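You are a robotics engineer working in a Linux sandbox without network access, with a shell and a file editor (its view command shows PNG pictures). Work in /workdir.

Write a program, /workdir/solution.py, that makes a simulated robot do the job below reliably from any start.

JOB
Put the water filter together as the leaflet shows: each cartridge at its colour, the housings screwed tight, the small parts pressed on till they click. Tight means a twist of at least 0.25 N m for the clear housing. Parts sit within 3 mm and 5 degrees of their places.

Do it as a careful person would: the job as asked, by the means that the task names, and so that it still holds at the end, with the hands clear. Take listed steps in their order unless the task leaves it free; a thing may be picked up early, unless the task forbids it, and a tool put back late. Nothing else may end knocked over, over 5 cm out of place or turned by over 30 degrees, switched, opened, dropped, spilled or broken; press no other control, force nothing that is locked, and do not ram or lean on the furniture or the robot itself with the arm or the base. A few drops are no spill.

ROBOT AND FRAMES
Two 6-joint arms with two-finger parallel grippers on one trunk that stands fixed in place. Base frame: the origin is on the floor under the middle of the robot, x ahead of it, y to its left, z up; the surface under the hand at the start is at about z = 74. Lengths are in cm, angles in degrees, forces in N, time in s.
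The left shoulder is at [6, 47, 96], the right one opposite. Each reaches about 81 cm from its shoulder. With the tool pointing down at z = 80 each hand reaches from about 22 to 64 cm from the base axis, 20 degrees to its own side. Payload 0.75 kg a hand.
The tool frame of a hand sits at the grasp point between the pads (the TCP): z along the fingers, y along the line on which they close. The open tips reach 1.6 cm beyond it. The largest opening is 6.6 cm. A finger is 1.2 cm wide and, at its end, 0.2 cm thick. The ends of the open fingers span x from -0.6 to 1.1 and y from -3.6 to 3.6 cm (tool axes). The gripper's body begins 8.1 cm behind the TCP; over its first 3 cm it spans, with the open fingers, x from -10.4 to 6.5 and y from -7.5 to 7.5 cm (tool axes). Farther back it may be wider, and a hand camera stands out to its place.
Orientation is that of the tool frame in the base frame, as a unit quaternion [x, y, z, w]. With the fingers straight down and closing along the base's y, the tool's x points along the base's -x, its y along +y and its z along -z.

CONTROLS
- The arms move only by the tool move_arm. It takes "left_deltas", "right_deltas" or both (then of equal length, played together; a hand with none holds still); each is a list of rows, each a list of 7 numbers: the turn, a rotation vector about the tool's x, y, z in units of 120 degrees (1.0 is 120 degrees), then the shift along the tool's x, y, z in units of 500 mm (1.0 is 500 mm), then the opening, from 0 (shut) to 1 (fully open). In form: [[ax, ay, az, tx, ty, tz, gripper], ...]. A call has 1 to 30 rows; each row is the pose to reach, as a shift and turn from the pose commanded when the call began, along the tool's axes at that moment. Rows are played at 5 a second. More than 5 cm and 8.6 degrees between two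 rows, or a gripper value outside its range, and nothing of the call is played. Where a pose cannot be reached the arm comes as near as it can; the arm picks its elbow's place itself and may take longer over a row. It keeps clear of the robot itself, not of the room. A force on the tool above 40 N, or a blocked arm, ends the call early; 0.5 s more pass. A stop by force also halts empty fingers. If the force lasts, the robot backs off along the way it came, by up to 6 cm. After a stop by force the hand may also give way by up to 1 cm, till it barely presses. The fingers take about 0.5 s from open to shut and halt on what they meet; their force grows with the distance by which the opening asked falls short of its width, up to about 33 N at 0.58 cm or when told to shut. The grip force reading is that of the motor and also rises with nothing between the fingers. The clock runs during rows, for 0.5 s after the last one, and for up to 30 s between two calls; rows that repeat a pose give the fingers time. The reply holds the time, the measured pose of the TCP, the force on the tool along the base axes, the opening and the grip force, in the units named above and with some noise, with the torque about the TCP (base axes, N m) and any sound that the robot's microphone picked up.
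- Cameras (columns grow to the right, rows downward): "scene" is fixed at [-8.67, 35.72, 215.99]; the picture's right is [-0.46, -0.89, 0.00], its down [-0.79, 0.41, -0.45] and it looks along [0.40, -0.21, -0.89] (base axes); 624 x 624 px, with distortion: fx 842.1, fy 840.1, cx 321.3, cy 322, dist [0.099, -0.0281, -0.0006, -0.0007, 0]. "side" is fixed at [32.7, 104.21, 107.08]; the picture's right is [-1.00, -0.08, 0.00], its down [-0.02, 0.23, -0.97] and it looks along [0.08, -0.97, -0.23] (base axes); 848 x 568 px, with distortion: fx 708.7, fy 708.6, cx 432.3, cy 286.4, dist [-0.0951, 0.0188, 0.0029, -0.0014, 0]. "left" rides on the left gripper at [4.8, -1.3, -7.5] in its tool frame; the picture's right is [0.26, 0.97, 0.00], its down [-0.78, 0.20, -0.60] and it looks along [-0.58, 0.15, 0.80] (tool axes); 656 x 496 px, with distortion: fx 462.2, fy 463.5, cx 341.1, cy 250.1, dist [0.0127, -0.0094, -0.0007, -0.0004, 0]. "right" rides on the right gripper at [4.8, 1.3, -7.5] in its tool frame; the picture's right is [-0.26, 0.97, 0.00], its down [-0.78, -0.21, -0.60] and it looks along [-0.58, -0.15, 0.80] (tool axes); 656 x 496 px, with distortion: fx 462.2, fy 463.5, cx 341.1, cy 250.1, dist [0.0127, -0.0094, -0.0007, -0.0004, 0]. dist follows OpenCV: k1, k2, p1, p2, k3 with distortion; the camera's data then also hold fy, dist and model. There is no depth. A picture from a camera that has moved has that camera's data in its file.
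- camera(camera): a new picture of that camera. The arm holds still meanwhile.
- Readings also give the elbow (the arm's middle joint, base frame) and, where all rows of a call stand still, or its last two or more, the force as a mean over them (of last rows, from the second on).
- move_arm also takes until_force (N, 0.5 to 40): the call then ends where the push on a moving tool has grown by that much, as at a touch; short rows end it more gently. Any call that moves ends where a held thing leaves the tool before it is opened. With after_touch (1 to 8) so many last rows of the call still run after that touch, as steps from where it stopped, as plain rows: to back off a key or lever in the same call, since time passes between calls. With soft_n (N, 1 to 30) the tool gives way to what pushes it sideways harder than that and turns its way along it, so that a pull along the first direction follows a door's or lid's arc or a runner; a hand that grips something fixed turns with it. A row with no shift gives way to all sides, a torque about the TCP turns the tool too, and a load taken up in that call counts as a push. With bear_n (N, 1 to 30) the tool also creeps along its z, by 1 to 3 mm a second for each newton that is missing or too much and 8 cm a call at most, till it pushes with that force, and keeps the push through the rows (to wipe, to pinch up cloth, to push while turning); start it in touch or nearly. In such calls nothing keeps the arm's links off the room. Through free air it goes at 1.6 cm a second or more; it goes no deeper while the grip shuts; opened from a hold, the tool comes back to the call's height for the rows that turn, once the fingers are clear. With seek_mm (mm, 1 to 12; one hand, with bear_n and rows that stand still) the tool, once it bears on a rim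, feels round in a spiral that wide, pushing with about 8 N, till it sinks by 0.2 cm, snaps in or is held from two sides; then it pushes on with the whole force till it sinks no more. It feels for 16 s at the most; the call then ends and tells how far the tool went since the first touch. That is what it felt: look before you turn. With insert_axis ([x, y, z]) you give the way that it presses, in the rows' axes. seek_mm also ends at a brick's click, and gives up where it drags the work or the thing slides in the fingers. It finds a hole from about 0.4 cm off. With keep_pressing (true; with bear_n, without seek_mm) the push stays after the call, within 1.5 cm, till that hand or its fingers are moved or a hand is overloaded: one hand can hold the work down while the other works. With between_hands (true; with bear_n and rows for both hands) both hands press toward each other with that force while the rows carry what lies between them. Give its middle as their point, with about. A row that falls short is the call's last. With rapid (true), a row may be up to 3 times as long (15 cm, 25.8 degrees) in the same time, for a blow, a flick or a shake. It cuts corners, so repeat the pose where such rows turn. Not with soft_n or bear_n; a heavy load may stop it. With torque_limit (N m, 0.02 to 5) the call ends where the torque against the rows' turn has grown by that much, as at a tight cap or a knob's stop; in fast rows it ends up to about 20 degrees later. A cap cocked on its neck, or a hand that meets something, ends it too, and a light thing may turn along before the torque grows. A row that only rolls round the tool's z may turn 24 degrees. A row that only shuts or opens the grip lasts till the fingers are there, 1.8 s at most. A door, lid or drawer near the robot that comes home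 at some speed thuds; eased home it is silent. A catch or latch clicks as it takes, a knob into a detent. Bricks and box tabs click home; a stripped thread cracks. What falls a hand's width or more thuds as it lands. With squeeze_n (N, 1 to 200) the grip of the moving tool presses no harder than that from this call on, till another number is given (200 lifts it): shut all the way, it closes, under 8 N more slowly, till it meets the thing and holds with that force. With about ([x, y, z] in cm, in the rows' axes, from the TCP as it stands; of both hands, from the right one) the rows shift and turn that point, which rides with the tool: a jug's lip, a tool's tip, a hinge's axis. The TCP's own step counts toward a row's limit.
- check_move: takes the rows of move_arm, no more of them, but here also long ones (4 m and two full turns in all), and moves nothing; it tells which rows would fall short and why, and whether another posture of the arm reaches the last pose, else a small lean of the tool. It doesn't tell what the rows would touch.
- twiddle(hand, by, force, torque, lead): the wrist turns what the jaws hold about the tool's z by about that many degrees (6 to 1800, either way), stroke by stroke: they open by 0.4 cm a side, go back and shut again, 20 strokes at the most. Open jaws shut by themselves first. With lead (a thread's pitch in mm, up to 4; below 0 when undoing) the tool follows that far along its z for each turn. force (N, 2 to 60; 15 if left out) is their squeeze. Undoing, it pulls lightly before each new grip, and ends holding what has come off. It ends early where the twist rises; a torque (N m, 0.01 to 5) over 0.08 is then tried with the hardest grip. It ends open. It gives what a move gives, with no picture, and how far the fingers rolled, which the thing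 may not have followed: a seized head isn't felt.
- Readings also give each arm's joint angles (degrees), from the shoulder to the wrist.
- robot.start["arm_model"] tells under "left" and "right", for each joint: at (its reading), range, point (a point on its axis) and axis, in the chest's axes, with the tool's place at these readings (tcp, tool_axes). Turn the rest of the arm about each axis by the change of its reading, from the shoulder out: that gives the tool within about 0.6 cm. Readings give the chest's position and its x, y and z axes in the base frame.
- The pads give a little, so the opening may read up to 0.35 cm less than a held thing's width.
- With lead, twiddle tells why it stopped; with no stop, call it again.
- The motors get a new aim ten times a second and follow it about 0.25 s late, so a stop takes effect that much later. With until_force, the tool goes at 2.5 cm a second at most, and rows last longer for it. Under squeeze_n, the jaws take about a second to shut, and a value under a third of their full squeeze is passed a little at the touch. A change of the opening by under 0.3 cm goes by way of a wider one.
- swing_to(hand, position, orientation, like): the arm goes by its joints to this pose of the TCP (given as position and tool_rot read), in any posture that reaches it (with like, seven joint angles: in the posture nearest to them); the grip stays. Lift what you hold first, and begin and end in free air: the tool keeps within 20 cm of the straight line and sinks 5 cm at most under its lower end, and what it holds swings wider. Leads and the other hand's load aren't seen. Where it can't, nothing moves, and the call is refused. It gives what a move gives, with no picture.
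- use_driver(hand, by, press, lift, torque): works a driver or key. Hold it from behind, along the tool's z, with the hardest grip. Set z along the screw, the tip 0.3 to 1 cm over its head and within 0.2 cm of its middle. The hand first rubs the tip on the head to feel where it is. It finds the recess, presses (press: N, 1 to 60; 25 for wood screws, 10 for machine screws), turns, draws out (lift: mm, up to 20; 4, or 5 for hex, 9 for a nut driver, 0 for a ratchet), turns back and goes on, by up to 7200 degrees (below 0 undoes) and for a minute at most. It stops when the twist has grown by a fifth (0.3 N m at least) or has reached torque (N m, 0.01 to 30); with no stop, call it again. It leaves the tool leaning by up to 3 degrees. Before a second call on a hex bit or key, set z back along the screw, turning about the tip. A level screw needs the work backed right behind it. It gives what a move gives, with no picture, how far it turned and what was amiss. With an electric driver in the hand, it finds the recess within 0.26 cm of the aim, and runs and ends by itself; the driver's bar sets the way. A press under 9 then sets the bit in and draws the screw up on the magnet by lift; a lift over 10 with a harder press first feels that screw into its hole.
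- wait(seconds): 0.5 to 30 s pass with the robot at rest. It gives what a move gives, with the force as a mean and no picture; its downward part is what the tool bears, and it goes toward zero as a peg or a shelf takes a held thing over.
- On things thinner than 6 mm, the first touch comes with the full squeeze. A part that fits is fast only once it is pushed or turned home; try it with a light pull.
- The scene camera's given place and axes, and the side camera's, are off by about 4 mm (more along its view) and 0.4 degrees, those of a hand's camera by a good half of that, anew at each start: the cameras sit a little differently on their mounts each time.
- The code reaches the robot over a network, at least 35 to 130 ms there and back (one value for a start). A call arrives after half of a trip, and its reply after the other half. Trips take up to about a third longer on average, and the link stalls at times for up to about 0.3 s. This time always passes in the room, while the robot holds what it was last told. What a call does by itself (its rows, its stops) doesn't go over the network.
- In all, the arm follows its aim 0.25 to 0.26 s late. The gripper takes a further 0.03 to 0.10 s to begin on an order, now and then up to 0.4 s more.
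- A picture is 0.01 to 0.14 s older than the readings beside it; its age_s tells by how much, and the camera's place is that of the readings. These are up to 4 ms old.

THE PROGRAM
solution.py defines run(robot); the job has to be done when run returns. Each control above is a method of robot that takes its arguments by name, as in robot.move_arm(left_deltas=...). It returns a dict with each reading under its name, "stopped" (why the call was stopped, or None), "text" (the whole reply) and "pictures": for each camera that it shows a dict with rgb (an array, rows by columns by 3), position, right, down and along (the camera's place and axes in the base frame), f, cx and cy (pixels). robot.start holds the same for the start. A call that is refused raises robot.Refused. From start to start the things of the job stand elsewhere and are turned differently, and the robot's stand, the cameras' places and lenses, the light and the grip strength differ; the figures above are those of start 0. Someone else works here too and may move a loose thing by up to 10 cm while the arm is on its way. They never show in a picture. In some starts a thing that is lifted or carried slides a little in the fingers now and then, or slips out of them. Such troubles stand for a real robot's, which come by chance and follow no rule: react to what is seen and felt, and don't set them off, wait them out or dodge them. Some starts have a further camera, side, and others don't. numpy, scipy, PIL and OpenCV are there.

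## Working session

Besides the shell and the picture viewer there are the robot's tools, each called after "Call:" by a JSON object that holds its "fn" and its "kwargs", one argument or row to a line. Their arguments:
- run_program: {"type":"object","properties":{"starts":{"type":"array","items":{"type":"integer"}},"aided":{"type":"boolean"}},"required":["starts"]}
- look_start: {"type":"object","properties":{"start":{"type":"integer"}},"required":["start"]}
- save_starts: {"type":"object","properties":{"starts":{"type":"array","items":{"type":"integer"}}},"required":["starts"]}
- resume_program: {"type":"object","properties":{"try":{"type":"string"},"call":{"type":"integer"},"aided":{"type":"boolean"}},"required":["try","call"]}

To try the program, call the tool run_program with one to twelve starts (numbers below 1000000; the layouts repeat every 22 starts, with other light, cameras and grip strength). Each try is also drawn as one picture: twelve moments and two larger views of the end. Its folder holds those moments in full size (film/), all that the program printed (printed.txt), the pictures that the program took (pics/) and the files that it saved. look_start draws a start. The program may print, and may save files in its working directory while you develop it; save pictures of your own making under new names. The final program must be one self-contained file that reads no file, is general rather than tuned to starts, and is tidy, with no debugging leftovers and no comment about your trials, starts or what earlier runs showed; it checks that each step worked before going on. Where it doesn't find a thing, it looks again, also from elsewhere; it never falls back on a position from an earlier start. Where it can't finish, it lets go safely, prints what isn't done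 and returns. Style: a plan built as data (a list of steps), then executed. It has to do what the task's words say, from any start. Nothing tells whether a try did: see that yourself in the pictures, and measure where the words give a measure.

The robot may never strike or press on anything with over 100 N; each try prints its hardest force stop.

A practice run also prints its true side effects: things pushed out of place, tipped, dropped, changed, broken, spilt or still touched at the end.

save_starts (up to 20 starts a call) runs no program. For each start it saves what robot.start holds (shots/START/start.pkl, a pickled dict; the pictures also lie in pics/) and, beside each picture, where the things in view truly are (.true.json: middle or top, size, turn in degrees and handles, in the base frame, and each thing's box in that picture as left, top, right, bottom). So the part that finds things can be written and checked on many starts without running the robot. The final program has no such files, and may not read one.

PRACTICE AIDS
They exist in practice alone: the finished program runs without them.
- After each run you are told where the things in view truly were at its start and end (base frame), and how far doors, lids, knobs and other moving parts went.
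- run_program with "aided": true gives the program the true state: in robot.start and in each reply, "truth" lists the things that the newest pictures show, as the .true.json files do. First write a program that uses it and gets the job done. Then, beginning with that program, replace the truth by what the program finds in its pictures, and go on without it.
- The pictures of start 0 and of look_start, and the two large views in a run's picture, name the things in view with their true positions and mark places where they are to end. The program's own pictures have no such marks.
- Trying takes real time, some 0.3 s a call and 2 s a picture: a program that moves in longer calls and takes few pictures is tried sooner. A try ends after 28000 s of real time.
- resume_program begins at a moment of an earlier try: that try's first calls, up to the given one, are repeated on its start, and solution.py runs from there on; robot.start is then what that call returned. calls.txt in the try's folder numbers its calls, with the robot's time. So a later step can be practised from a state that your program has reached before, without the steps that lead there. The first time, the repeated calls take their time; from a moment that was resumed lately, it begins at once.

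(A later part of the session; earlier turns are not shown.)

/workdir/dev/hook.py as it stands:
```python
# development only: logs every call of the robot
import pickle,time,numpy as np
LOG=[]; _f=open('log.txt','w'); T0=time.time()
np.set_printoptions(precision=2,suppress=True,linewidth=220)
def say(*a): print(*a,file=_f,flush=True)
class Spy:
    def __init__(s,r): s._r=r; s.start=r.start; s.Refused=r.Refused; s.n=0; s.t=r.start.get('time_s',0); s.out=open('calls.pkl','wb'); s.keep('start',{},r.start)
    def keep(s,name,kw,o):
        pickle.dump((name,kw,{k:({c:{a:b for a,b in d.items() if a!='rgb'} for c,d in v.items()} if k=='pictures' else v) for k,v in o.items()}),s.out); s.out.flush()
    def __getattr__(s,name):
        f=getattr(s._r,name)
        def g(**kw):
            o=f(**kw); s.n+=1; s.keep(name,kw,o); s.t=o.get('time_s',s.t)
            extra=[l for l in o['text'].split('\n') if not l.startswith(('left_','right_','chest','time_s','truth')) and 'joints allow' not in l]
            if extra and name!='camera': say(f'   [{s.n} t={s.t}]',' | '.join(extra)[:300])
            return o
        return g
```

```bash
cd /workdir; ls runs | tail -3; for d in $(ls -d runs/* | tail -3); do grep -h "^1[0-9]\{9\}" $d/log.txt; done; cut -c1-200 $(ls -d runs/*start3 | tail -1)/log.txt
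```

```text
009_start25
009_start3
009_start47
1797920299.8592858
1797920301.525762
1797920368.4418612
1797920304.4922283
1797920301.525762
D44 arrive [ 0.04 -0.25  0.21] down [0.07 0.35 0.09] [ 0.25 -0.23  0.23]
     [0.04 0.01 0.1 ] [-0.32 -0.23  0.06] lead [ 0.91  0.93 -0.7   1.    0.5  -0.58] e [ 0.12  0.38 -0.5   0.72  0.15 -0.45]
  then [-0.03  0.01  0.01] [-0.03 -0.1   0.11]
D36 arrive [-0.06 -0.02 -0.14] down [-0.07  0.05  0.01] [-0.11  0.39  0.26]
     [ 0.21 -0.12  0.17] [-0.23 -0.42 -0.15] lead [ 0.64  0.99  1.   -1.    1.    0.91] e [ 0.12  0.23  0.42 -0.2  -0.11 -0.07]
     [-0.16 -0.04  0.08] [ 0.03  0.43 -0.22] lead [ 0.44  0.92 -1.    1.   -1.    1.  ] e [ 0.07  0.19 -0.4  -0.35 -0.25  0.25]
     [0.09 0.23 0.02] [ 0.49 -0.1  -0.01] lead [-0.37  0.89 -0.82 -1.    1.    1.  ] e [-0.13  0.18 -0.31  0.03  0.32  0.01]
     [ 0.03 -0.03  0.01] [-0.15 -0.02  0.2 ] lead [ 1.    0.88 -0.81  1.    1.    0.91] e [ 0.22  0.17 -0.3   0.03  0.2  -0.01]
  then [-0.12  0.01 -0.1 ] [0.08 0.23 0.18]
D65 arrive [-0.08 -0.4   0.77] down [-0.03  0.74  0.13] [-0.16  0.21  1.17]
     [ 0.06 -0.21  0.11] [-0.1  -0.18 -0.55] lead [ 1.   -0.66 -0.41  1.    1.   -1.  ] e [ 0.01 -1.97  0.38  0.85 -0.7  -0.26]
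     [-0.02  0.25 -0.05] [-0.29  0.16  0.08] lead [-1.   -0.58 -1.   -1.   -1.    1.  ] e [-0.1  -1.88  0.02  0.37 -0.5   0.3 ]
     [-0.02 -0.24 -0.15] [-0.25  0.19  0.09] lead [ 1.  -0.5 -0.8 -1.  -1.   1. ] e [ 0.01 -1.81  0.12  0.7  -0.58 -0.37]
     [ 0.01  0.11 -0.06] [0.09 0.13 0.06] lead [-1.    0.77  0.45 -1.   -0.74 -1.  ] e [-0.28 -0.53  0.75  0.67 -0.5  -0.64]
     [ 0.02 -0.03 -0.02] [ 0.2   0.09 -0.24] lead [ 0.4   0.99  0.41  1.   -1.   -0.18] e [ 0.07 -0.3   0.73  0.95 -0.6  -0.43]
  then [ 0.07 -0.07 -0.1 ] [-0.19  0.03  0.15]
D59 arrive [ 0.    0.08 -0.27] down [-0.18 -0.15  0.1 ] [ 0.07 -0.33  0.03]
     [0.19 0.   0.36] [ 0.   -1.23  0.11] lead [-0.54 -0.68  1.   -0.27  1.   -0.78] e [-0.37 -1.93  1.13  0.52 -0.56 -0.5 ]
     [-0.22  0.07 -0.19] [0.12 0.16 0.07] lead [-0.42 -1.   -1.    0.4  -1.   -0.89] e [-0.34 -2.19  0.61  0.6  -0.67 -0.53]
     [ 0.22 -0.01  0.1 ] [-0.26 -0.86 -0.02] lead [-0.11 -0.78  1.    1.    1.   -0.4 ] e [-0.26 -1.99  0.87  0.51 -0.3  -0.4 ]
     [-0.3   0.06 -0.66] [-0.06  0.58 -0.02] lead [ 0.93 -0.71 -1.   -0.06 -1.    0.9 ] e [-0.   -1.92  1.05  0.39 -0.98 -0.08]
     [0.33 0.01 0.33] [-0.21 -1.12 -0.03] lead [ 1.    0.79  1.   -1.    1.    1.  ] e [ 0.05 -0.54  0.82  0.36 -0.32 -0.02]
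  then [-0.2   0.16 -0.31] [ 0.2   0.34 -0.04]
D66 arrive [ 0.    0.08 -0.21] down [0.13 0.17 0.29] [-0.    0.05 -0.13]
     [-0.05  0.11 -0.07] [ 0.18  0.48 -0.  ] lead [ 1.  -0.6 -1.  -1.  -1.   1. ] e [ 0.2  -1.86  0.5   0.31 -0.66  0.22]
     [ 0.05 -0.11 -0.02] [ 0.07 -0.08  0.01] lead [ 1.   -0.59 -0.7   0.82  1.    1.  ] e [ 0.07 -1.85  0.65  0.53 -0.66 -0.02]
     [-0.06  0.17 -0.12] [0.21 0.56 0.04] lead [-1.    0.73 -0.9  -0.56 -1.   -1.  ] e [-0.16 -0.49  0.55  0.36 -0.62 -0.16]
     [ 0.21 -0.27  0.41] [-0.11 -0.53 -0.  ] lead [1.   0.74 1.   1.   1.   1.  ] e [-0.   -0.48  0.8   0.77 -0.42 -0.53]
     [0.06 0.13 0.05] [ 0.07  0.41 -0.05] lead [-1.   -0.55 -1.    1.   -1.   -1.  ] e [-0.18 -1.8  -0.24  0.33 -0.65 -0.41]
  then [-0.01  0.22 -0.19] [ 0.22  0.06 -0.02]
D35 arrive [ 0.24 -0.16 -0.23] down [-0.08  0.15 -0.02] [-0.01  0.25  0.06]
     [0.15 0.   0.22] [-0.45 -0.21 -0.1 ] lead [ 1.    0.81  1.    1.    1.   -1.  ] e [ 0.15  0.24  0.05  0.64  0.37 -0.4 ]
     [-0.14 -0.03 -0.07] [-0.01  0.13 -0.05] lead [ 1.   -0.77 -1.   -1.    1.    1.  ] e [-0.04 -0.7  -0.29  0.72  0.03 -0.33]
     [ 0.09 -0.04  0.04] [-0.02 -0.32 -0.05] lead [ 0.82 -0.72  1.   -1.    1.    1.  ] e [-0.08 -0.66  0.33  0.67  0.06 -0.31]
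     [-0.12  0.04 -0.06] [-0.    0.17  0.27] lead [-0.28 -0.96 -0.32 -1.   -1.    0.31] e [-0.36 -0.81 -0.33  0.63 -0.3  -0.48]
     [-0.09  0.03 -0.08] [-0.01  0.11 -0.04] lead [ 0.91 -0.87  0.91 -0.82  0.83 -1.  ] e [-0.06 -0.76  0.28  0.66  0.25 -0.64]
  then [-0.11  0.02  0.05] [-0.01  0.27 -0.05]
D36 arrive [ 0.05 -0.07  0.18] down [-0.06  0.18 -0.11] [ 0.01  0.09 -0.32]
     [-0.04 -0.05 -0.01] [-0.36 -0.03  0.12] lead [ 0.7   0.92  1.    1.   -1.    1.  ] e [ 0.35  0.08  0.47  0.62 -0.09  0.01]
     [0.05 0.01 0.09] [ 0.03 -0.21  0.19] lead [ 0.33  0.83  0.8  -1.   -0.9   1.  ] e [ 0.26  0.03  0.37  0.64 -0.06 -0.38]
  then [ 0.13 -0.05 -0.11] [ 0.09  0.01 -0.19]
D41 arrive [0.04 0.04 0.18] down [-0.07 -0.07 -0.02] [ 0.36  0.   -0.15]
     [ 0.02 -0.05  0.02] [-0.09 -0.18  0.31] lead [-1.    0.97  1.    1.    0.28  0.86] e [ 0.1   0.31  0.24  0.44  0.29 -0.03]
  then [-0.05  0.11 -0.09] [ 0.18 -0.09 -0.24]
1797920368.4418612
[ 10.33  92.38 128.78] [ 0.38 -0.8  -0.46]
(array([29.09, 52.3 , 91.96]), array([[-1.  , -0.  ,  0.01],
       [-0.  ,  1.  , -0.  ],
       [-0.01, -0.  , -1.  ]]))
(array([29.28, 52.36, 92.17]), array([[-0.,  1.,  0.],
       [ 1.,  0., -0.],
       [-0.,  0., -1.]]))
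(array([29.14, 52.31, 91.74]), array([[-0.,  1.,  0.],
       [ 1.,  0., -0.],
       [-0.,  0., -1.]]))
bar [42.84 15.78 76.49] [-8.   5.4 29.3] [-0.    3.15  0.63 -0.34 -0.72  0.45]
   [72 t=88.6] stops so far: 1, the hardest at 40 N | stopped in row 3 (left hand): the force on the tool passed its limit at 40 N (the readings are from after the stop); the commanded pose is now the
bar [42.97 15.65 76.57] [ 0.9 -2.1  1.9] [0. 0. 0. 0. 0. 0.]
   [73 t=90.2] stops so far: 1, the hardest at 40 N | stopped in row 3 (left hand): the force on the tool changed by as much as was asked; the commanded pose now lies on the row's line, as far along a
bar [43.31 15.53 76.57] [ 0.5 -1.2  6.7] [0. 0. 0. 0. 0. 0.]
   [74 t=91.8] stops so far: 1, the hardest at 40 N
bar [43.69 15.47 76.51] [-5.2  2.7 10.1] [ 0.94  1.26 -0.46  0.41 -0.19  0.19]
   [75 t=93.4] stops so far: 1, the hardest at 40 N
bar [44.01 15.45 76.51] [-7.1  1.5 14.4] [ 1.73  1.96 -0.9   0.57 -0.12  0.42]
   [76 t=94.9] stops so far: 1, the hardest at 40 N
bar [44.94 15.48 76.5 ] [-8.1  0.6 18.3] [ 2.18  2.23 -0.51  0.56 -0.09  0.73]
   [78 t=96.4] stops so far: 1, the hardest at 40 N
```

```bash
cd /workdir; ls; ls src dev runs; cat src/a_kin.py; cat src/b_arm.py; cat solution.py
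```

```text
dev
pics
runs
shots
solution.py
src
start0
tbl.py
dev:
__pycache__
ba.py
fit.py
fit2.py
geo.py
hook.py
kin.py
lay.py
mv.py
sheet.py

runs:
002_start1
004_start0
005_start0
006_start0
007_start3
008_start3
009_start25
009_start3
009_start47

src:
a_kin.py
b_arm.py
import itertools

import cv2
import numpy as np
from scipy.spatial.transform import Rotation

# ---------------------------------------------------------------- kinematics
# Lengths are in cm, angles in degrees, forces in N. A pose is (position, rotation matrix).

TABLE = 74.0
UP = np.array([0.0, 0.0, 1.0])
HANDS = ("left", "right")
UPPER_ARM, ARM_CRANK, FOREARM, TOOL_LENGTH = 30.594, 11.31, 30.0, 20.0
JOINT_LOW = np.array([-150.0, -60.0, 16.0, -100.0, 6.0, -168.0])
JOINT_HIGH = np.array([150.0, 68.0, 160.0, 100.0, 122.0, 168.0])
JOINT_STIFFNESS = np.array([43.0, 265.0, 227.0, 10.0, 37.0, 10.4])  # N m per rad
FULL_OPENING = 6.6


def rot_z(a):
    c, s = np.cos(np.radians(a)), np.sin(np.radians(a))
    return np.array([[c, -s, 0], [s, c, 0], [0, 0, 1]])


def rot_y(a):
    c, s = np.cos(np.radians(a)), np.sin(np.radians(a))
    return np.array([[c, 0, s], [0, 1, 0], [-s, 0, c]])


def rot_vec(v):
    return cv2.Rodrigues(np.radians(np.asarray(v, float)))[0]


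def turn_of(R):
    return Rotation.from_matrix(R).as_rotvec(degrees=True)


def norm(v):
    return np.linalg.norm(v, axis=-1)


def wrap(a):
    return (a + 180.0) % 360.0 - 180.0


def bearing(v):
    return np.degrees(np.arctan2(v[1], v[0]))


def heading(a):
    return rot_z(a)[:, 0]


def tool_rot(azimuth, tilt=0.0):
    """Fingers down, then swung up by tilt toward the azimuth; they close level, the camera is below."""
    return rot_z(azimuth) @ rot_y(180.0 - tilt)


def shoulder(hand):
    return np.array([6.0, 47.0 if hand == "left" else -47.0, 96.0])


def chain(hand, q):
    """The tool's pose, and a point and the axis of each joint."""
    s = shoulder(hand)
    waist = rot_z(q[0])
    elbow = s + UPPER_ARM * (waist @ rot_y(q[1] + ARM_CRANK))[:, 2]
    fore = waist @ rot_y(q[1] + q[2])
    wrist = elbow + FOREARM * fore[:, 2]
    rolled = fore @ rot_z(q[3])
    bent = rolled @ rot_y(q[4])
    R = bent @ rot_z(q[5])
    points = np.array([s, s, elbow, wrist, wrist, wrist])
    axes = np.array([UP, waist[:, 1], waist[:, 1], fore[:, 2], rolled[:, 1], bent[:, 2]])
    return wrist + TOOL_LENGTH * R[:, 2], R, points, axes


def forward(hand, q):
    return chain(hand, q)[:2]


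def jacobian(hand, q):
    """Shift (cm) and turn (rad) of the tool for one radian of each joint."""
    p, _, points, axes = chain(hand, q)
    return np.vstack([np.cross(axes, p - points).T, axes.T])


def inverse(hand, p, R):
    """Joint angles for a pose, or None where the arm is too short."""
    w = p - TOOL_LENGTH * R[:, 2] - shoulder(hand)
    out = np.hypot(w[0], w[1])
    cosine = (out ** 2 + w[2] ** 2 - UPPER_ARM ** 2 - FOREARM ** 2) / (2 * UPPER_ARM * FOREARM)
    if abs(cosine) > 1:
        return None
    bend = np.arccos(cosine)
    lean = np.arctan2(out, w[2]) - np.arctan2(FOREARM * np.sin(bend), UPPER_ARM + FOREARM * cosine)
    q0, q1, q2 = bearing(w), np.degrees(lean) - ARM_CRANK, np.degrees(bend) + ARM_CRANK
    M = (rot_z(q0) @ rot_y(q1 + q2)).T @ R
    wrist = np.degrees([np.arctan2(M[1, 2], M[0, 2]), np.arccos(np.clip(M[2, 2], -1, 1)),
                        np.arctan2(M[2, 1], -M[2, 0])])
    return np.r_[q0, q1, q2, wrist]


class Trouble(Exception):
    """A step did not work as it should."""


# ---------------------------------------------------------------- one arm

class Arm:
    """Moves one arm in true poses: the joints' zero errors and their friction are allowed for."""

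    def __init__(self, robot, hand):
        self.robot, self.hand = robot, hand
        self.offset = np.zeros(6)
        self.lead = np.zeros(6)
        self.sounds = ""
        self.read(robot.start)
        self.aim = self.q.copy()
        self.grip = 1.0 if self.opening > FULL_OPENING - 0.2 else self.opening / FULL_OPENING

    def read(self, reply):
        j = reply[self.hand + "_joint angles"]
        side = -1.0 if self.hand == "left" else 1.0
        q = np.array([side * j[0], j[1], j[3], side * j[4], j[5], side * j[6]])
        J = np.radians(jacobian(self.hand, q)[:3])
        miss = np.array(reply[self.hand + "_position"]) - forward(self.hand, q)[0]
        self.q = q + J.T @ np.linalg.solve(J @ J.T + 0.1 * np.eye(3), miss)
        self.opening = reply[self.hand + "_opening"]
        self.force = np.array(reply[self.hand + "_contact_force"])
        self.torque = np.array(reply[self.hand + "_torque"])
        self.reply = reply

    @property
    def pose(self):
        return forward(self.hand, self.q + self.offset)

    def solve(self, p, R):
        """The readings at which the tool truly has this pose, or None if they are out of range."""
        q = inverse(self.hand, np.asarray(p, float), R)
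        if q is None:
            return None
        q = q - self.offset
        return q if np.all(q >= JOINT_LOW) and np.all(q <= JOINT_HIGH) else None

    def slack(self, q):
        """How far each joint's aim must lead it before friction lets it go."""
        out = norm((forward(self.hand, q)[0] - shoulder(self.hand))[:2])
        return np.array([0.25, 0.1 + 0.014 * out, 0.5, 0.12, 0.3, 0.25])

    def send(self, aims, grips=None, **options):
        """Plays one row for each set of joint aims; tells whether all of them were played."""
        grips = np.broadcast_to(self.grip if grips is None else grips, len(aims))
        p0, R0 = forward(self.hand, self.aim)
        rows = []
        for aim, grip in zip(aims, grips):
            p, R = forward(self.hand, aim)
            rows.append([float(v) for v in (*turn_of(R0.T @ R) / 120, *R0.T @ (p - p0) / 50, grip)])
        before, strain = self.q, self.aim - self.q
        reply = self.robot.move_arm(**{self.hand + "_deltas": rows}, **options)
        self.read(reply)
        self.grip = float(grips[-1])
        self.sounds += " ".join(line for line in reply["text"].splitlines() if line.startswith("sound"))
        if reply["stopped"]:
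            self.aim, self.lead = self.q.copy(), np.zeros(6)
            return False
        self.aim = np.array(aims[-1])
        self.lead = np.clip(self.lead + (self.aim - self.q - strain) / self.slack(self.q), -1, 1)
        moved = np.abs(self.q - before) > 0.2
        self.lead[moved] = np.sign(self.q - before)[moved]
        return True

    def follow(self, path, grips=None, rest=0, **options):
        """Follows a list of joint readings, a row each, with the aim kept ahead by the friction."""
        grips = list(np.broadcast_to(self.grip if grips is None else grips, len(path)))
        base = self.aim - self.q - self.lead * self.slack(self.q)
        lead, last, aims, leads = self.lead.copy(), self.q, [], []
        for q in path:
            lead = np.clip(lead + (q - last) / 0.12, -1, 1)
            aims.append(np.minimum(q + base + lead * self.slack(q), JOINT_HIGH + 1.8))
            leads.append(lead)
            last = q
        aims, grips = aims + aims[-1:] * rest, grips + grips[-1:] * rest
        for k in range(0, len(aims), 30):
            if not self.send(aims[k:k + 30], grips[k:k + 30], **options):
                return False
        sure = np.abs(lead) == 1
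        self.lead[sure & (norm(np.array(path).T - path[-1][:, None]) > 1)] = 0
        self.lead += np.where(sure & (self.lead == 0), lead, 0)
        return True

    def line(self, start, end, step=3.8, turn=6.5):
        """Joint readings along a straight line between two poses, or None if it leaves the arm's reach."""
        (p0, R0), (p1, R1) = start, end
        v = turn_of(R0.T @ R1)
        count = int(np.ceil(max(norm(p1 - p0) / step, norm(v) / turn, 1)))
        path = [self.solve(p0 + (p1 - p0) * t, R0 @ rot_vec(v * t)) for t in np.arange(1, count + 1) / count]
        return None if any(q is None for q in path) else path

    def arc(self, q0, q1, step=3.8, turn=6.5):
        """Joint readings that run evenly from one posture to another."""
        poses = [forward(self.hand, q0 + (q1 - q0) * t) for t in np.linspace(0, 1, 13)]
        cost = [max(norm(b[0] - a[0]) / step, norm(turn_of(a[1].T @ b[1])) / turn) + 1e-6
                for a, b in itertools.pairwise(poses)]
        done = np.r_[0, np.cumsum(cost)]
        count = int(np.ceil(done[-1]))
        share = np.interp(np.arange(1, count + 1) / count * done[-1], done, np.linspace(0, 1, 13))
        return [q0 + (q1 - q0) * t for t in share]

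    def error(self, p, R):
        here, turned = self.pose
        return p - here, turn_of(R @ turned.T)

    def settle(self, p, R, across=0.06, height=0.15, tries=6):
        """Corrects the pose in free air till it is within the tolerances."""
        for _ in range(tries):
            shift, turn = self.error(p, R)
            if norm(shift[:2]) < across and abs(shift[2]) < height and norm(turn) < 1.0:
                return True
            J = np.radians(jacobian(self.hand, self.q + self.offset))
            weight = np.array([1 / across, 1 / across, 1 / height, 70, 70, 70])
            want = np.r_[shift, np.radians(turn)] * weight
            step = np.zeros(6)
            for _ in range(3):
                cost = np.where(step * self.lead < 0, [2, 6, 3, 1, 1.5, 0.5], 0.7)
                A = J * weight[:, None]
                step = np.linalg.solve(A.T @ A + np.diag(cost ** 2), A.T @ want)
            lead = np.where(np.abs(step) > 0.04, np.sign(step), self.lead)
            aim = self.aim + step + 0.8 * (lead - self.lead) * self.slack(self.q)
            self.send([np.minimum(aim, JOINT_HIGH + 1.8)] * 2)
        return False

    def load(self, force):
        """The lead of the joints' aims with which the tool pushes with this force."""
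        torques = jacobian(self.hand, self.q + self.offset)[:3].T @ np.asarray(force, float) / 100
        return np.degrees(torques / JOINT_STIFFNESS)

    def set_grip(self, width, **options):
        self.send([self.aim], min(width / FULL_OPENING, 1.0), **options)
import sys; sys.path.insert(0,'/workdir/dev')
from hook import *
for f in ('a_kin','b_arm'): exec(compile(open(f'/workdir/src/{f}.py').read(),f,'exec'))
def run(robot):
    robot=Spy(robot); say(time.time()); rng=np.random.default_rng(0)
    L=Arm(robot,'left')
    def go(p,R,**k): L.follow(L.arc(L.q,L.solve(p,R)),**k)
    side='side' in robot.start['pictures']
    for k in range(8):
        az=rng.uniform(-45,10); D=rng.uniform(35,68); tl=np.clip((D-55)*3,0,40); p=shoulder('left')+heading(az)*D; p[2]=91; R=tool_rot(az,tl)
        go(p+[0,0,5],R); e=L.error(p+[0,0,5],R)
        L.follow(L.line(L.pose,(p,R),step=1.7),rest=1); say(f'D{D:.0f} arrive',e[0],'down',*L.error(p,R))
        for i in range(5):
            if L.settle(p,R,tries=1): break
            say('    ',*L.error(p,R),'lead',L.lead,'e',L.aim-L.q)
        p2=p-[0,0,1.5]; L.follow(L.line(L.pose,(p2,R),step=.5)); say('  then',*L.error(p2,R))
    say(time.time())
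    if robot.start['pictures']['scene']['position'][0]!=pickle.load(open('/workdir/shots/3/start.pkl','rb'))['pictures']['scene']['position'][0]: return
    L.offset=np.array([-.29,.36,.13,2.82,1,-.17])
    c=robot.start['pictures']['side']; say(c['position'],c['along']); 
    p=c['position']+c['along']*50; p[2]=92; p[1]=min(p[1],62)
    for yaw,g in((0,6.6),(-90,6.6),(-90,0)):
        go(p,tool_rot(yaw)); L.set_grip(g); robot.camera(camera='side'); say(L.pose)
    R=tool_rot(-35)
    go([42.5,16,88],R); L.follow(L.line(L.pose,(np.array([42.5,16,78]),R))); L.settle(np.array([42.5,16,76.1]),R); robot.camera(camera='left')
    for k in range(1,7):
        L.follow(L.line(L.pose,(np.array([42.5+k*.4,16,76.1]),R)),rest=2,until_force=12); say('bar',L.pose[0],L.force,L.aim-L.q)
    robot.camera(camera='left')
    L.follow(L.line(L.pose,(np.array([42,16,88]),R))); robot.camera(camera='scene')
```

View /workdir/start0/pics/000_scene.png

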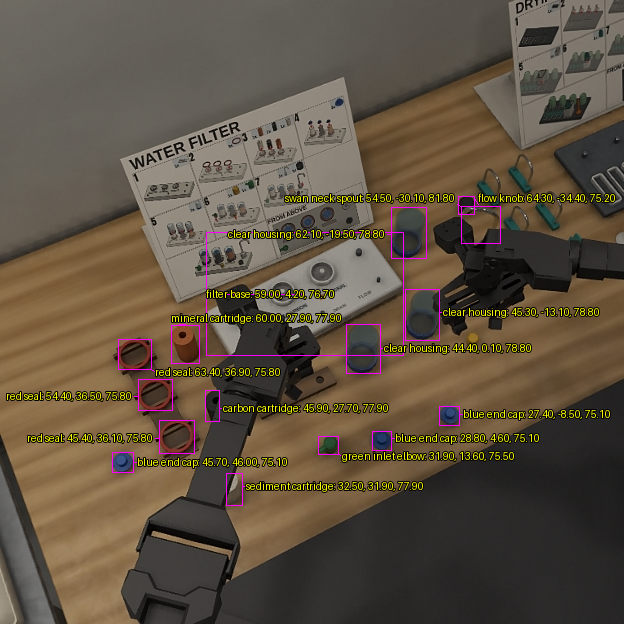

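```bash
cd /workdir; for f in dev/hook.py dev/sheet.py dev/geo.py dev/lay.py dev/fit2.py dev/ba.py; do echo "#### $f"; cat $f; done; ls runs/008_start3 runs/008_start3/pics | head -80; cat shots/3/pics/000_scene.true.json | head -60
```

```text
#### dev/hook.py
# development only: logs every call of the robot
import pickle,time,numpy as np
LOG=[]; _f=open('log.txt','w'); T0=time.time()
np.set_printoptions(precision=2,suppress=True,linewidth=220)
def say(*a): print(*a,file=_f,flush=True)
class Spy:
    def __init__(s,r): s._r=r; s.start=r.start; s.Refused=r.Refused; s.n=0; s.t=r.start.get('time_s',0); s.out=open('calls.pkl','wb'); s.keep('start',{},r.start)
    def keep(s,name,kw,o):
        pickle.dump((name,kw,{k:({c:{a:b for a,b in d.items() if a!='rgb'} for c,d in v.items()} if k=='pictures' else v) for k,v in o.items()}),s.out); s.out.flush()
    def __getattr__(s,name):
        f=getattr(s._r,name)
        def g(**kw):
            o=f(**kw); s.n+=1; s.keep(name,kw,o); s.t=o.get('time_s',s.t)
            extra=[l for l in o['text'].split('\n') if not l.startswith(('left_','right_','chest','time_s','truth')) and 'joints allow' not in l]
            if extra and name!='camera': say(f'   [{s.n} t={s.t}]',' | '.join(extra)[:300])
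            return o
        return g
#### dev/sheet.py
import sys,cv2,numpy as np
# usage: sheet.py out cols scale files...   (hand pictures are turned by 180 and brightened)
out,cols,sc=sys.argv[1],int(sys.argv[2]),float(sys.argv[3]); ims=[]
for f in sys.argv[4:]:
    im=cv2.imread(f)
    if 'left' in f or 'right' in f: im=im[::-1,::-1]
    g=220/max(40,np.percentile(im,98)); im=np.clip(im*g,0,255).astype(np.uint8)
    im=cv2.resize(im,(int(656*sc),int(496*sc)),interpolation=cv2.INTER_AREA if sc<1 else cv2.INTER_CUBIC)
    cv2.putText(im,f.split('/')[-1][:-4],(5,15),0,.5,(0,255,255),1); ims.append(im)
while len(ims)%cols: ims.append(ims[0]*0)
cv2.imwrite(out,np.vstack([np.hstack(ims[i:i+cols]) for i in range(0,len(ims),cols)]))
#### dev/geo.py
import sys,pickle,cv2; sys.path.insert(0,'/workdir/dev')
from kin import *
np.set_printoptions(precision=2,suppress=True,linewidth=200)
def proj(c,R,p,X):
    Y=(np.asarray(X,float)-p)@R; x=Y[...,0]/Y[...,2];y=Y[...,1]/Y[...,2]; k1,k2,p1,p2,k3=c['dist']; r=x*x+y*y; s=1+k1*r+k2*r*r
    return np.stack([(x*s+2*p1*x*y+p2*(r+2*x*x))*c['f']+c['cx'],(y*s+p1*(r+2*y*y)+2*p2*x*y)*c['fy']+c['cy']],-1)
def load(run):
    V,X,obs,e=pickle.load(open(run+'/ba.pkl','rb')); L=pickle.load(open(run+'/log.pkl','rb'))
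    C=[o['pic'][1] for o in L if 'pic' in o and o['pic'][0] in('left','right')]
    return V,X,obs,e,C
#### dev/lay.py
import json,glob,sys,pickle,numpy as np
sys.path.insert(0,'/workdir/dev')
from kin import *
def things(s):
    T={}
    for f in glob.glob(f'/workdir/shots/{s}/pics/*.true.json'):
        for t in json.load(open(f))['things']: T[(t['name'],tuple(t['centre']))]=t
    return [T[k] for k in sorted(T)]
SEAT=dict(sed=(-11.7,2.3),car=(-3.1,2.3),min=(5.4,2.3),inl=(-14.6,-5),dra=(1.3,-5),flo=(14,-4.2),spo=(14,3))
def D(p): return np.hypot(p[0]-6,p[1]-47),np.hypot(p[0]-6,p[1]+47)
if __name__=='__main__':
  for s in range(22):
    T=things(s); b=[t for t in T if 'base' in t['name']][0]
    o=f"{s:2d} y{b['yaw']:4.0f} "
    for k,v in SEAT.items():
        p=np.array(b['centre'])+rz(b['yaw'])@[*v,0]; l,r=D(p); o+=f'{k} {l:.0f}/{r:.0f} '
    o+=' | far: '+' '.join(f"{t['name'].split()[-1][:4]} {min(D(t['centre'])):.0f}" for t in T if min(D(t['centre']))>63 and t is not b)
    print(o)
  for s in (0,1,2): 
    a,b=things(s),things(s+22); print([ (x['centre'],y['centre']) for x,y in zip(a,b)][:3], pickle.load(open(f'/workdir/shots/{s+22}/start.pkl','rb'))['pictures']['scene']['position'],pickle.load(open(f'/workdir/shots/{s}/start.pkl','rb'))['pictures']['scene']['position'])
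#### dev/fit2.py
import sys; sys.path.insert(0,'/workdir/dev')
from geo import *
import scipy.sparse as sp
run=sys.argv[1]
V,X0,obs,e,C=load(run)
keep=np.array([i<26 or 36<=i<62 for i in range(len(V))])
ci=obs[:,0].astype(int);pi=obs[:,1].astype(int)
m=keep[ci]&(e<1.5); m&=(np.bincount(pi[m],minlength=len(X0))>=4)[pi]
obs=obs[m];ci=obs[:,0].astype(int);u,pi=np.unique(obs[:,1].astype(int),return_inverse=True);uv=obs[:,2:];X0=X0[u]
MT={}
for n in('left','right'):
    W=[v for v in V if v['n']==n]
    Rtc=Rot.from_matrix([v['tR'].T@v['R'] for v in W]).mean().as_matrix(); ptc=np.array([4.8,-1.3 if n=='left' else 1.3,-7.5])
    print(np.median([v['tR'].T@(v['p']-v['tp']) for v in W],0),np.std([v['tR'].T@(v['p']-v['tp']) for v in W],0),Rtc.T.round(4).tolist())
    MT[n]=(Rtc,ptc)
    for v in W: R=v['R']@Rtc.T; v['q']=IK(n,v['p']-R@ptc,R)
NP=24
def grav(n,q):
    p,R,P,A=FK(n,q,True); e,w=P[2],P[3]
    ms=[(1,(P[0]+e)/2,.8),(2,(e+w)/2,.8),(5,w+R@[-1,0,8],.9)]
    return np.array([sum(m*np.cross((c-P[j])/100,[0,0,-9.8])@A[j] for k,c,m in ms if k>=j) for j in range(6)])
for v in V: v['g']=grav(v['n'],v['q'])
def cams(x):
    Rs=[];Ps=[]
    for v in V:
        n=v['n'];y=x[:NP] if n=='left' else x[NP:]
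        q=v['q']+y[:6]+y[12:18]*(v['g']-[0,6,4,0,.2,0])+y[18:24]*np.radians(v['q']-[0,20,80,0,70,0])
        p,R=FK(n,q); Rs.append(R@rv(y[6:9])@MT[n][0]);Ps.append(p+R@(MT[n][1]+y[9:12]))
    return np.array(Rs),np.array(Ps)
def solve(sig):
    x=np.zeros(2*NP);X=X0.copy();sig=np.tile(sig,2);act=np.flatnonzero(sig)
    for it in range(9):
        R,P=cams(x);Y=np.einsum('nji,nj->ni',R[ci],X[pi]-P[ci]); r=(Y[:,:2]/Y[:,2:]-uv)*462
        e=np.linalg.norm(r,axis=1); w=1/np.sqrt(1+(e/max(.7,30*.3**it))**2)
        D=np.zeros((len(Y),2,3));D[:,0,0]=D[:,1,1]=1/Y[:,2];D[:,:,2]=-Y[:,:2]/Y[:,2:]**2;D*=462*w[:,None,None]
        JX=np.einsum('nab,ncb->nac',D,R[ci]);Jp=[]
        for k in act:
            y=x.copy();y[k]+=1e-3;R2,P2=cams(y);Jp.append(np.einsum('nab,nb->na',D,np.einsum('nji,nj->ni',R2[ci],X[pi]-P2[ci])-Y)/1e-3)
        Jp=np.stack(Jp,-1);rw=r*w[:,None]
        H=np.zeros((len(X),3,3));np.add.at(H,pi,np.einsum('nab,nac->nbc',JX,JX));B=np.zeros((len(X),3,len(act)));np.add.at(B,pi,np.einsum('nab,nac->nbc',JX,Jp));g=np.zeros((len(X),3));np.add.at(g,pi,np.einsum('nab,na->nb',JX,rw))
        Hi=np.linalg.inv(H+1e-4*np.eye(3));HB=Hi@B
        S=np.einsum('nab,nac->bc',Jp,Jp)-np.einsum('nab,nac->bc',B,HB)+np.diag(1/sig[act]**2)
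        b=np.einsum('nab,na->b',Jp,rw)-np.einsum('nab,na->b',HB,g)+x[act]/sig[act]**2
        d=-np.linalg.solve(S,b);x[act]+=d;X-=np.einsum('nab,nb->na',Hi,g+B@d)
    P=X[(X0[:,0]<67)&(X0[:,0]>53)&(X0[:,1]>-8)&(X0[:,1]<28)&(abs(X0[:,2]-77.87)<.25)]
    print('med',np.median(e).round(3),'top',np.linalg.lstsq(np.c_[P[:,:2]-[60,10],np.ones(len(P))],P[:,2],rcond=None)[0]*[57,57,1],P.mean(0))
    print('  ',x[:NP][sig[:NP]>0]);print('  ',x[NP:][sig[:NP]>0]); return x,X
J=[1,1,1,4,4,4]
solve(np.array(J+[0]*18))
solve(np.array(J+[.25]*6+[0]*12))
x,X=solve(np.array(J+[.25]*6+[0,.3,.3,1,1,0]+[0]*6))
pickle.dump((cams(x),X),open(run+'/fit2.pkl','wb'))
solve(np.array(J+[.25]*6+[0]*6+[1]*6))
solve(np.array(J+[.25]*6+[0,.3,.3,1,1,0]+[1]*6))
#### dev/ba.py
import sys,pickle,cv2,numpy as np
sys.path.insert(0,'/workdir/dev')
from kin import *
from scipy.optimize import least_squares
from scipy.sparse import lil_matrix
np.set_printoptions(precision=2,suppress=True,linewidth=200)
run=sys.argv[1]
L=pickle.load(open(run+'/log.pkl','rb'))
V=[]
sift=cv2.SIFT_create(1500,contrastThreshold=.02)
for o in L:
    if 'pic' not in o or o['pic'][0] not in('left','right'): continue
    n,c=o['pic']; g=cv2.cvtColor(c['rgb'],cv2.COLOR_RGB2GRAY)
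    g=np.clip(g*(230/np.percentile(g,98)),0,255).astype(np.uint8)
    kp,de=sift.detectAndCompute(g,None)
    K=np.array([[c['f'],0,c['cx']],[0,c['fy'],c['cy']],[0,0,1]])
    xy=cv2.undistortPoints(np.array([k.pt for k in kp]).reshape(-1,1,2),K,c['dist']).reshape(-1,2)
    Rc=np.array([c['right'],c['down'],c['along']]).T; u,_,vt=np.linalg.svd(Rc)
    de=np.sqrt(de/de.sum(1,keepdims=True))
    V.append(dict(n=n,xy=xy,de=de,R=u@vt,p=np.array(c['position']),tp=np.array(o[n+'_position']),tR=Rot.from_quat(o[n+'_tool_rot']).as_matrix()))
print(len(V))
par={}
def find(a):
    while par.setdefault(a,a)!=a: par[a]=par[par[a]]; a=par[a]
    return a
bf=cv2.BFMatcher()
for i in range(len(V)):
    order=sorted(range(len(V)),key=lambda j:np.linalg.norm(V[i]['p']-V[j]['p'])+np.linalg.norm(logm(V[i]['R'].T@V[j]['R']))*.3)
    for j in order[1:22:2]:
        m=[a for a,b in bf.knnMatch(V[i]['de'],V[j]['de'],k=2) if a.distance<.7*b.distance]
        if len(m)<20: continue
        A=V[i]['xy'][[a.queryIdx for a in m]];B=V[j]['xy'][[a.trainIdx for a in m]]
        mv=np.linalg.norm(A-B,axis=1)>.003
        m=[a for a,k in zip(m,mv) if k];A=A[mv];B=B[mv]
        if len(m)<20: continue
        E,ok=cv2.findEssentialMat(A,B,np.eye(3),cv2.RANSAC,.999,.002)
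        for a,k in zip(m,ok.ravel()):
            if k: par[find((i,a.queryIdx))]=find((j,a.trainIdx))
T={}
for a in list(par): T.setdefault(find(a),[]).append(a)
T=[t for t in T.values() if len(t)>=4 and len({i for i,_ in t})==len(t)]
X=[];obs=[]
for t in T:
    A=np.zeros((3,3));b=np.zeros(3)
    for i,k in t:
        d=V[i]['R']@np.r_[V[i]['xy'][k],1]; d/=np.linalg.norm(d); M=np.eye(3)-np.outer(d,d); A+=M; b+=M@V[i]['p']
    if np.linalg.eigvalsh(A)[0]<.02: continue
    x=np.linalg.solve(A,b)
    if not(30<x[0]<100 and 65<x[2]<110): continue
    for i,k in t: obs.append((i,len(X),*V[i]['xy'][k]))
    X.append(x)
X=np.array(X);obs=np.array(obs);ci=obs[:,0].astype(int);pi=obs[:,1].astype(int);uv=obs[:,2:]
print(len(X),len(obs),np.bincount(ci))
R=np.array([v['R'] for v in V]);P=np.array([v['p'] for v in V]);P0=P.copy();R0=R.copy();nc=len(V)
import scipy.sparse as sp, scipy.sparse.linalg as sl
for it in range(40):
    Y=np.einsum('nji,nj->ni',R[ci],X[pi]-P[ci]); r=(Y[:,:2]/Y[:,2:]-uv)*462
    e=np.linalg.norm(r,axis=1); c=max(.7,30*.75**it); w=1/np.sqrt(1+(e/c)**2)
    D=np.zeros((len(Y),2,3));D[:,0,0]=D[:,1,1]=1/Y[:,2];D[:,:,2]=-Y[:,:2]/Y[:,2:]**2;D*=462*w[:,None,None]
    JX=np.einsum('nab,ncb->nac',D,R[ci]); S=np.zeros((len(Y),3,3));S[:,0,1]=-Y[:,2];S[:,0,2]=Y[:,1];S[:,1,0]=Y[:,2];S[:,1,2]=-Y[:,0];S[:,2,0]=-Y[:,1];S[:,2,1]=Y[:,0]
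    JR=D@S
    J=np.concatenate([JR,-JX,JX],2); cols=np.concatenate([ci[:,None]*6+np.arange(6),nc*6+pi[:,None]*3+np.arange(3)],1)
    J=sp.csr_matrix((J.ravel(),(np.repeat(np.arange(2*len(Y)),9),np.repeat(cols,2,0).ravel())),shape=(2*len(Y),nc*6+3*len(X)))
    pw=np.r_[np.tile([0,0,0,1,1,1.],nc)*.3,np.zeros(3*len(X))]; pr=np.r_[np.c_[np.zeros((nc,3)),P-P0].ravel(),np.zeros(3*len(X))]
    d=sl.spsolve((J.T@J+sp.diags(pw+1e-2)).tocsc(),-J.T@(r*w[:,None]).ravel()-pw*pr)
    dc=d[:nc*6].reshape(-1,6);R=R@Rot.from_rotvec(dc[:,:3]).as_matrix();P+=dc[:,3:];X+=d[nc*6:].reshape(-1,3)
print('med',np.median(e),(e<1.5).mean())
for i,v in enumerate(V): v.update(Rt=R[i],pt=P[i],cnt=int(((ci==i)&(e<1.5)).sum())); del v['de']
pickle.dump((V,X,obs,e),open(run+'/ba.pkl','wb'))
runs/008_start3:
calls.txt
film
film.png
log.pkl
log.txt
pics
printed.txt
solution.py

runs/008_start3/pics:
000_left.json
000_left.png
000_right.json
000_right.png
000_scene.json
000_scene.png
000_side.json
000_side.png
004_left.json
004_left.png
007_left.json
007_left.png
009_left.json
009_left.png
011_left.json
011_left.png
070_left.json
070_left.png
074_left.json
074_left.png
077_left.json
077_left.png
081_left.json
081_left.png
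085_left.json
085_left.png
088_left.json
088_left.png
092_left.json
092_left.png
096_left.json
096_left.png
099_left.json
099_left.png
103_left.json
103_left.png
107_left.json
107_left.png
110_left.json
110_left.png
114_right.json
114_right.png
116_right.json
116_right.png
118_right.json
118_right.png
121_right.json
121_right.png
176_right.json
176_right.png
179_right.json
179_right.png
183_right.json
183_right.png
186_right.json
186_right.png
189_right.json
189_right.png
193_right.json
193_right.png
196_right.json
196_right.png
199_right.json
199_right.png
203_right.json
203_right.png
206_right.json
206_right.png
209_right.json
{"time_s": 0.0, "things": [{"name": "filter base", "centre": [60.0, 10.2, 76.7], "size": [35.0, 14.0, 5.4], "yaw": 88.0, "tilt": 0, "foot_top_z": [74.0, 79.4], "box": [218, 234, 405, 310]}, {"name": "red seal", "centre": [47.9, 45.4, 75.8], "size": [5.9, 5.9, 0.4], "yaw": 99.0, "tilt": 0, "foot_top_z": [75.6, 76.0], "box": [87, 325, 119, 351]}, {"name": "sediment cartridge", "centre": [35.6, 22.1, 77.9], "size": [3.9, 3.9, 7.8], "yaw": 91.0, "tilt": 0, "foot_top_z": [74.0, 81.8], "box": [223, 385, 252, 420]}, {"name": "blue end cap", "centre": [48.1, -4.2, 75.1], "size": [3.4, 3.4, 2.3], "yaw": 84.0, "tilt": 0, "foot_top_z": [74.0, 76.3], "box": [380, 323, 398, 341]}, {"name": "red seal", "centre": [56.8, 46.8, 75.8], "size": [5.9, 5.9, 0.4], "yaw": 99.0, "tilt": 0, "foot_top_z": [75.6, 76.0], "box": [84, 280, 118, 311]}, {"name": "carbon cartridge", "centre": [51.4, 32.0, 77.9], "size": [3.9, 3.9, 7.8], "yaw": 90.0, "tilt": 0, "foot_top_z": [74.0, 81.8]}, {"name": "blue end cap", "centre": [41.2, 30.6, 75.1], "size": [3.4, 3.4, 2.3], "yaw": 130.0, "tilt": 0, "foot_top_z": [74.0, 76.3], "box": [180, 366, 201, 386]}, {"name": "red seal", "centre":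 [65.6, 48.3, 75.8], "size": [5.9, 5.9, 0.4], "yaw": 99.0, "tilt": 0, "foot_top_z": [75.6, 76.0], "box": [80, 235, 114, 265]}, {"name": "mineral cartridge", "centre": [61.7, 32.7, 77.9], "size": [3.9, 3.9, 7.8], "yaw": 73.0, "tilt": 0, "foot_top_z": [74.0, 81.8], "box": [164, 242, 185, 272]}, {"name": "blue end cap", "centre": [39.7, 3.5, 75.1], "size": [3.4, 3.4, 2.3], "yaw": 116.0, "tilt": 0, "foot_top_z": [74.0, 76.3], "box": [339, 369, 358, 389]}, {"name": "clear housing", "centre": [34.4, -16.4, 78.8], "size": [5.8, 5.8, 9.7], "yaw": 87.0, "tilt": 0, "foot_top_z": [74.0, 83.7], "box": [450, 376, 498, 423]}, {"name": "clear housing", "centre": [53.7, -14.9, 78.8], "size": [5.8, 5.8, 9.7], "yaw": 97.0, "tilt": 0, "foot_top_z": [74.0, 83.7], "box": [430, 273, 473, 312]}, {"name": "clear housing", "centre": [65.6, -25.5, 78.8], "size": [5.8, 5.8, 9.7], "yaw": -40.0, "tilt": 0, "foot_top_z": [74.0, 83.7], "box": [481, 202, 527, 256]}, {"name": "swan neck spout", "centre": [67.2, -14.5, 81.8], "size": [8.2, 3.6, 15.6], "yaw": -116.0, "tilt": 0, "foot_top_z": [74.0, 89.6], "box": [416, 189, 474, 241]}, {"name": "flow knob", "centre": [41.2, -3.2, 75.2], "size": [3.0, 3.0, 2.5], "yaw": -112.0, "tilt": 0, "foot_top_z": [74.0, 76.5], "box": [378, 359, 396, 379]}, {"name": "green inlet elbow", "centre": [37.9, 11.8, 75.5], "size": [3.6, 2.4, 3.1], "yaw": 75.0, "tilt": 0, "foot_top_z": [74.0, 77.1], "box": [290, 381, 312, 398]}]}
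```

```bash
cd /workdir; python3 dev/sheet.py pics/s1.png 3 0.8 runs/008_start3/pics/0[7-9]*_left.png runs/008_start3/pics/1*_left.png; python3 dev/sheet.py pics/s2.png 3 0.8 runs/008_start3/pics/1[7-9]*_right.png runs/008_start3/pics/2*_right.png; ls runs/008_start3/pics/*.png | tail -12; ls runs/009_start3/pics/*.png; ls pics
```

```text
runs/008_start3/pics/176_right.png
runs/008_start3/pics/179_right.png
runs/008_start3/pics/183_right.png
runs/008_start3/pics/186_right.png
runs/008_start3/pics/189_right.png
runs/008_start3/pics/193_right.png
runs/008_start3/pics/196_right.png
runs/008_start3/pics/199_right.png
runs/008_start3/pics/203_right.png
runs/008_start3/pics/206_right.png
runs/008_start3/pics/209_right.png
runs/008_start3/pics/213_right.png
runs/009_start3/pics/000_left.png
runs/009_start3/pics/000_right.png
runs/009_start3/pics/000_scene.png
runs/009_start3/pics/000_side.png
runs/009_start3/pics/067_side.png
runs/009_start3/pics/071_side.png
runs/009_start3/pics/074_side.png
runs/009_start3/pics/085_left.png
runs/009_start3/pics/093_left.png
runs/009_start3/pics/096_scene.png
s.png
s1.png
s2.png
sheet0.png
sheet1.png
sheet2.png
sheet3.png
```

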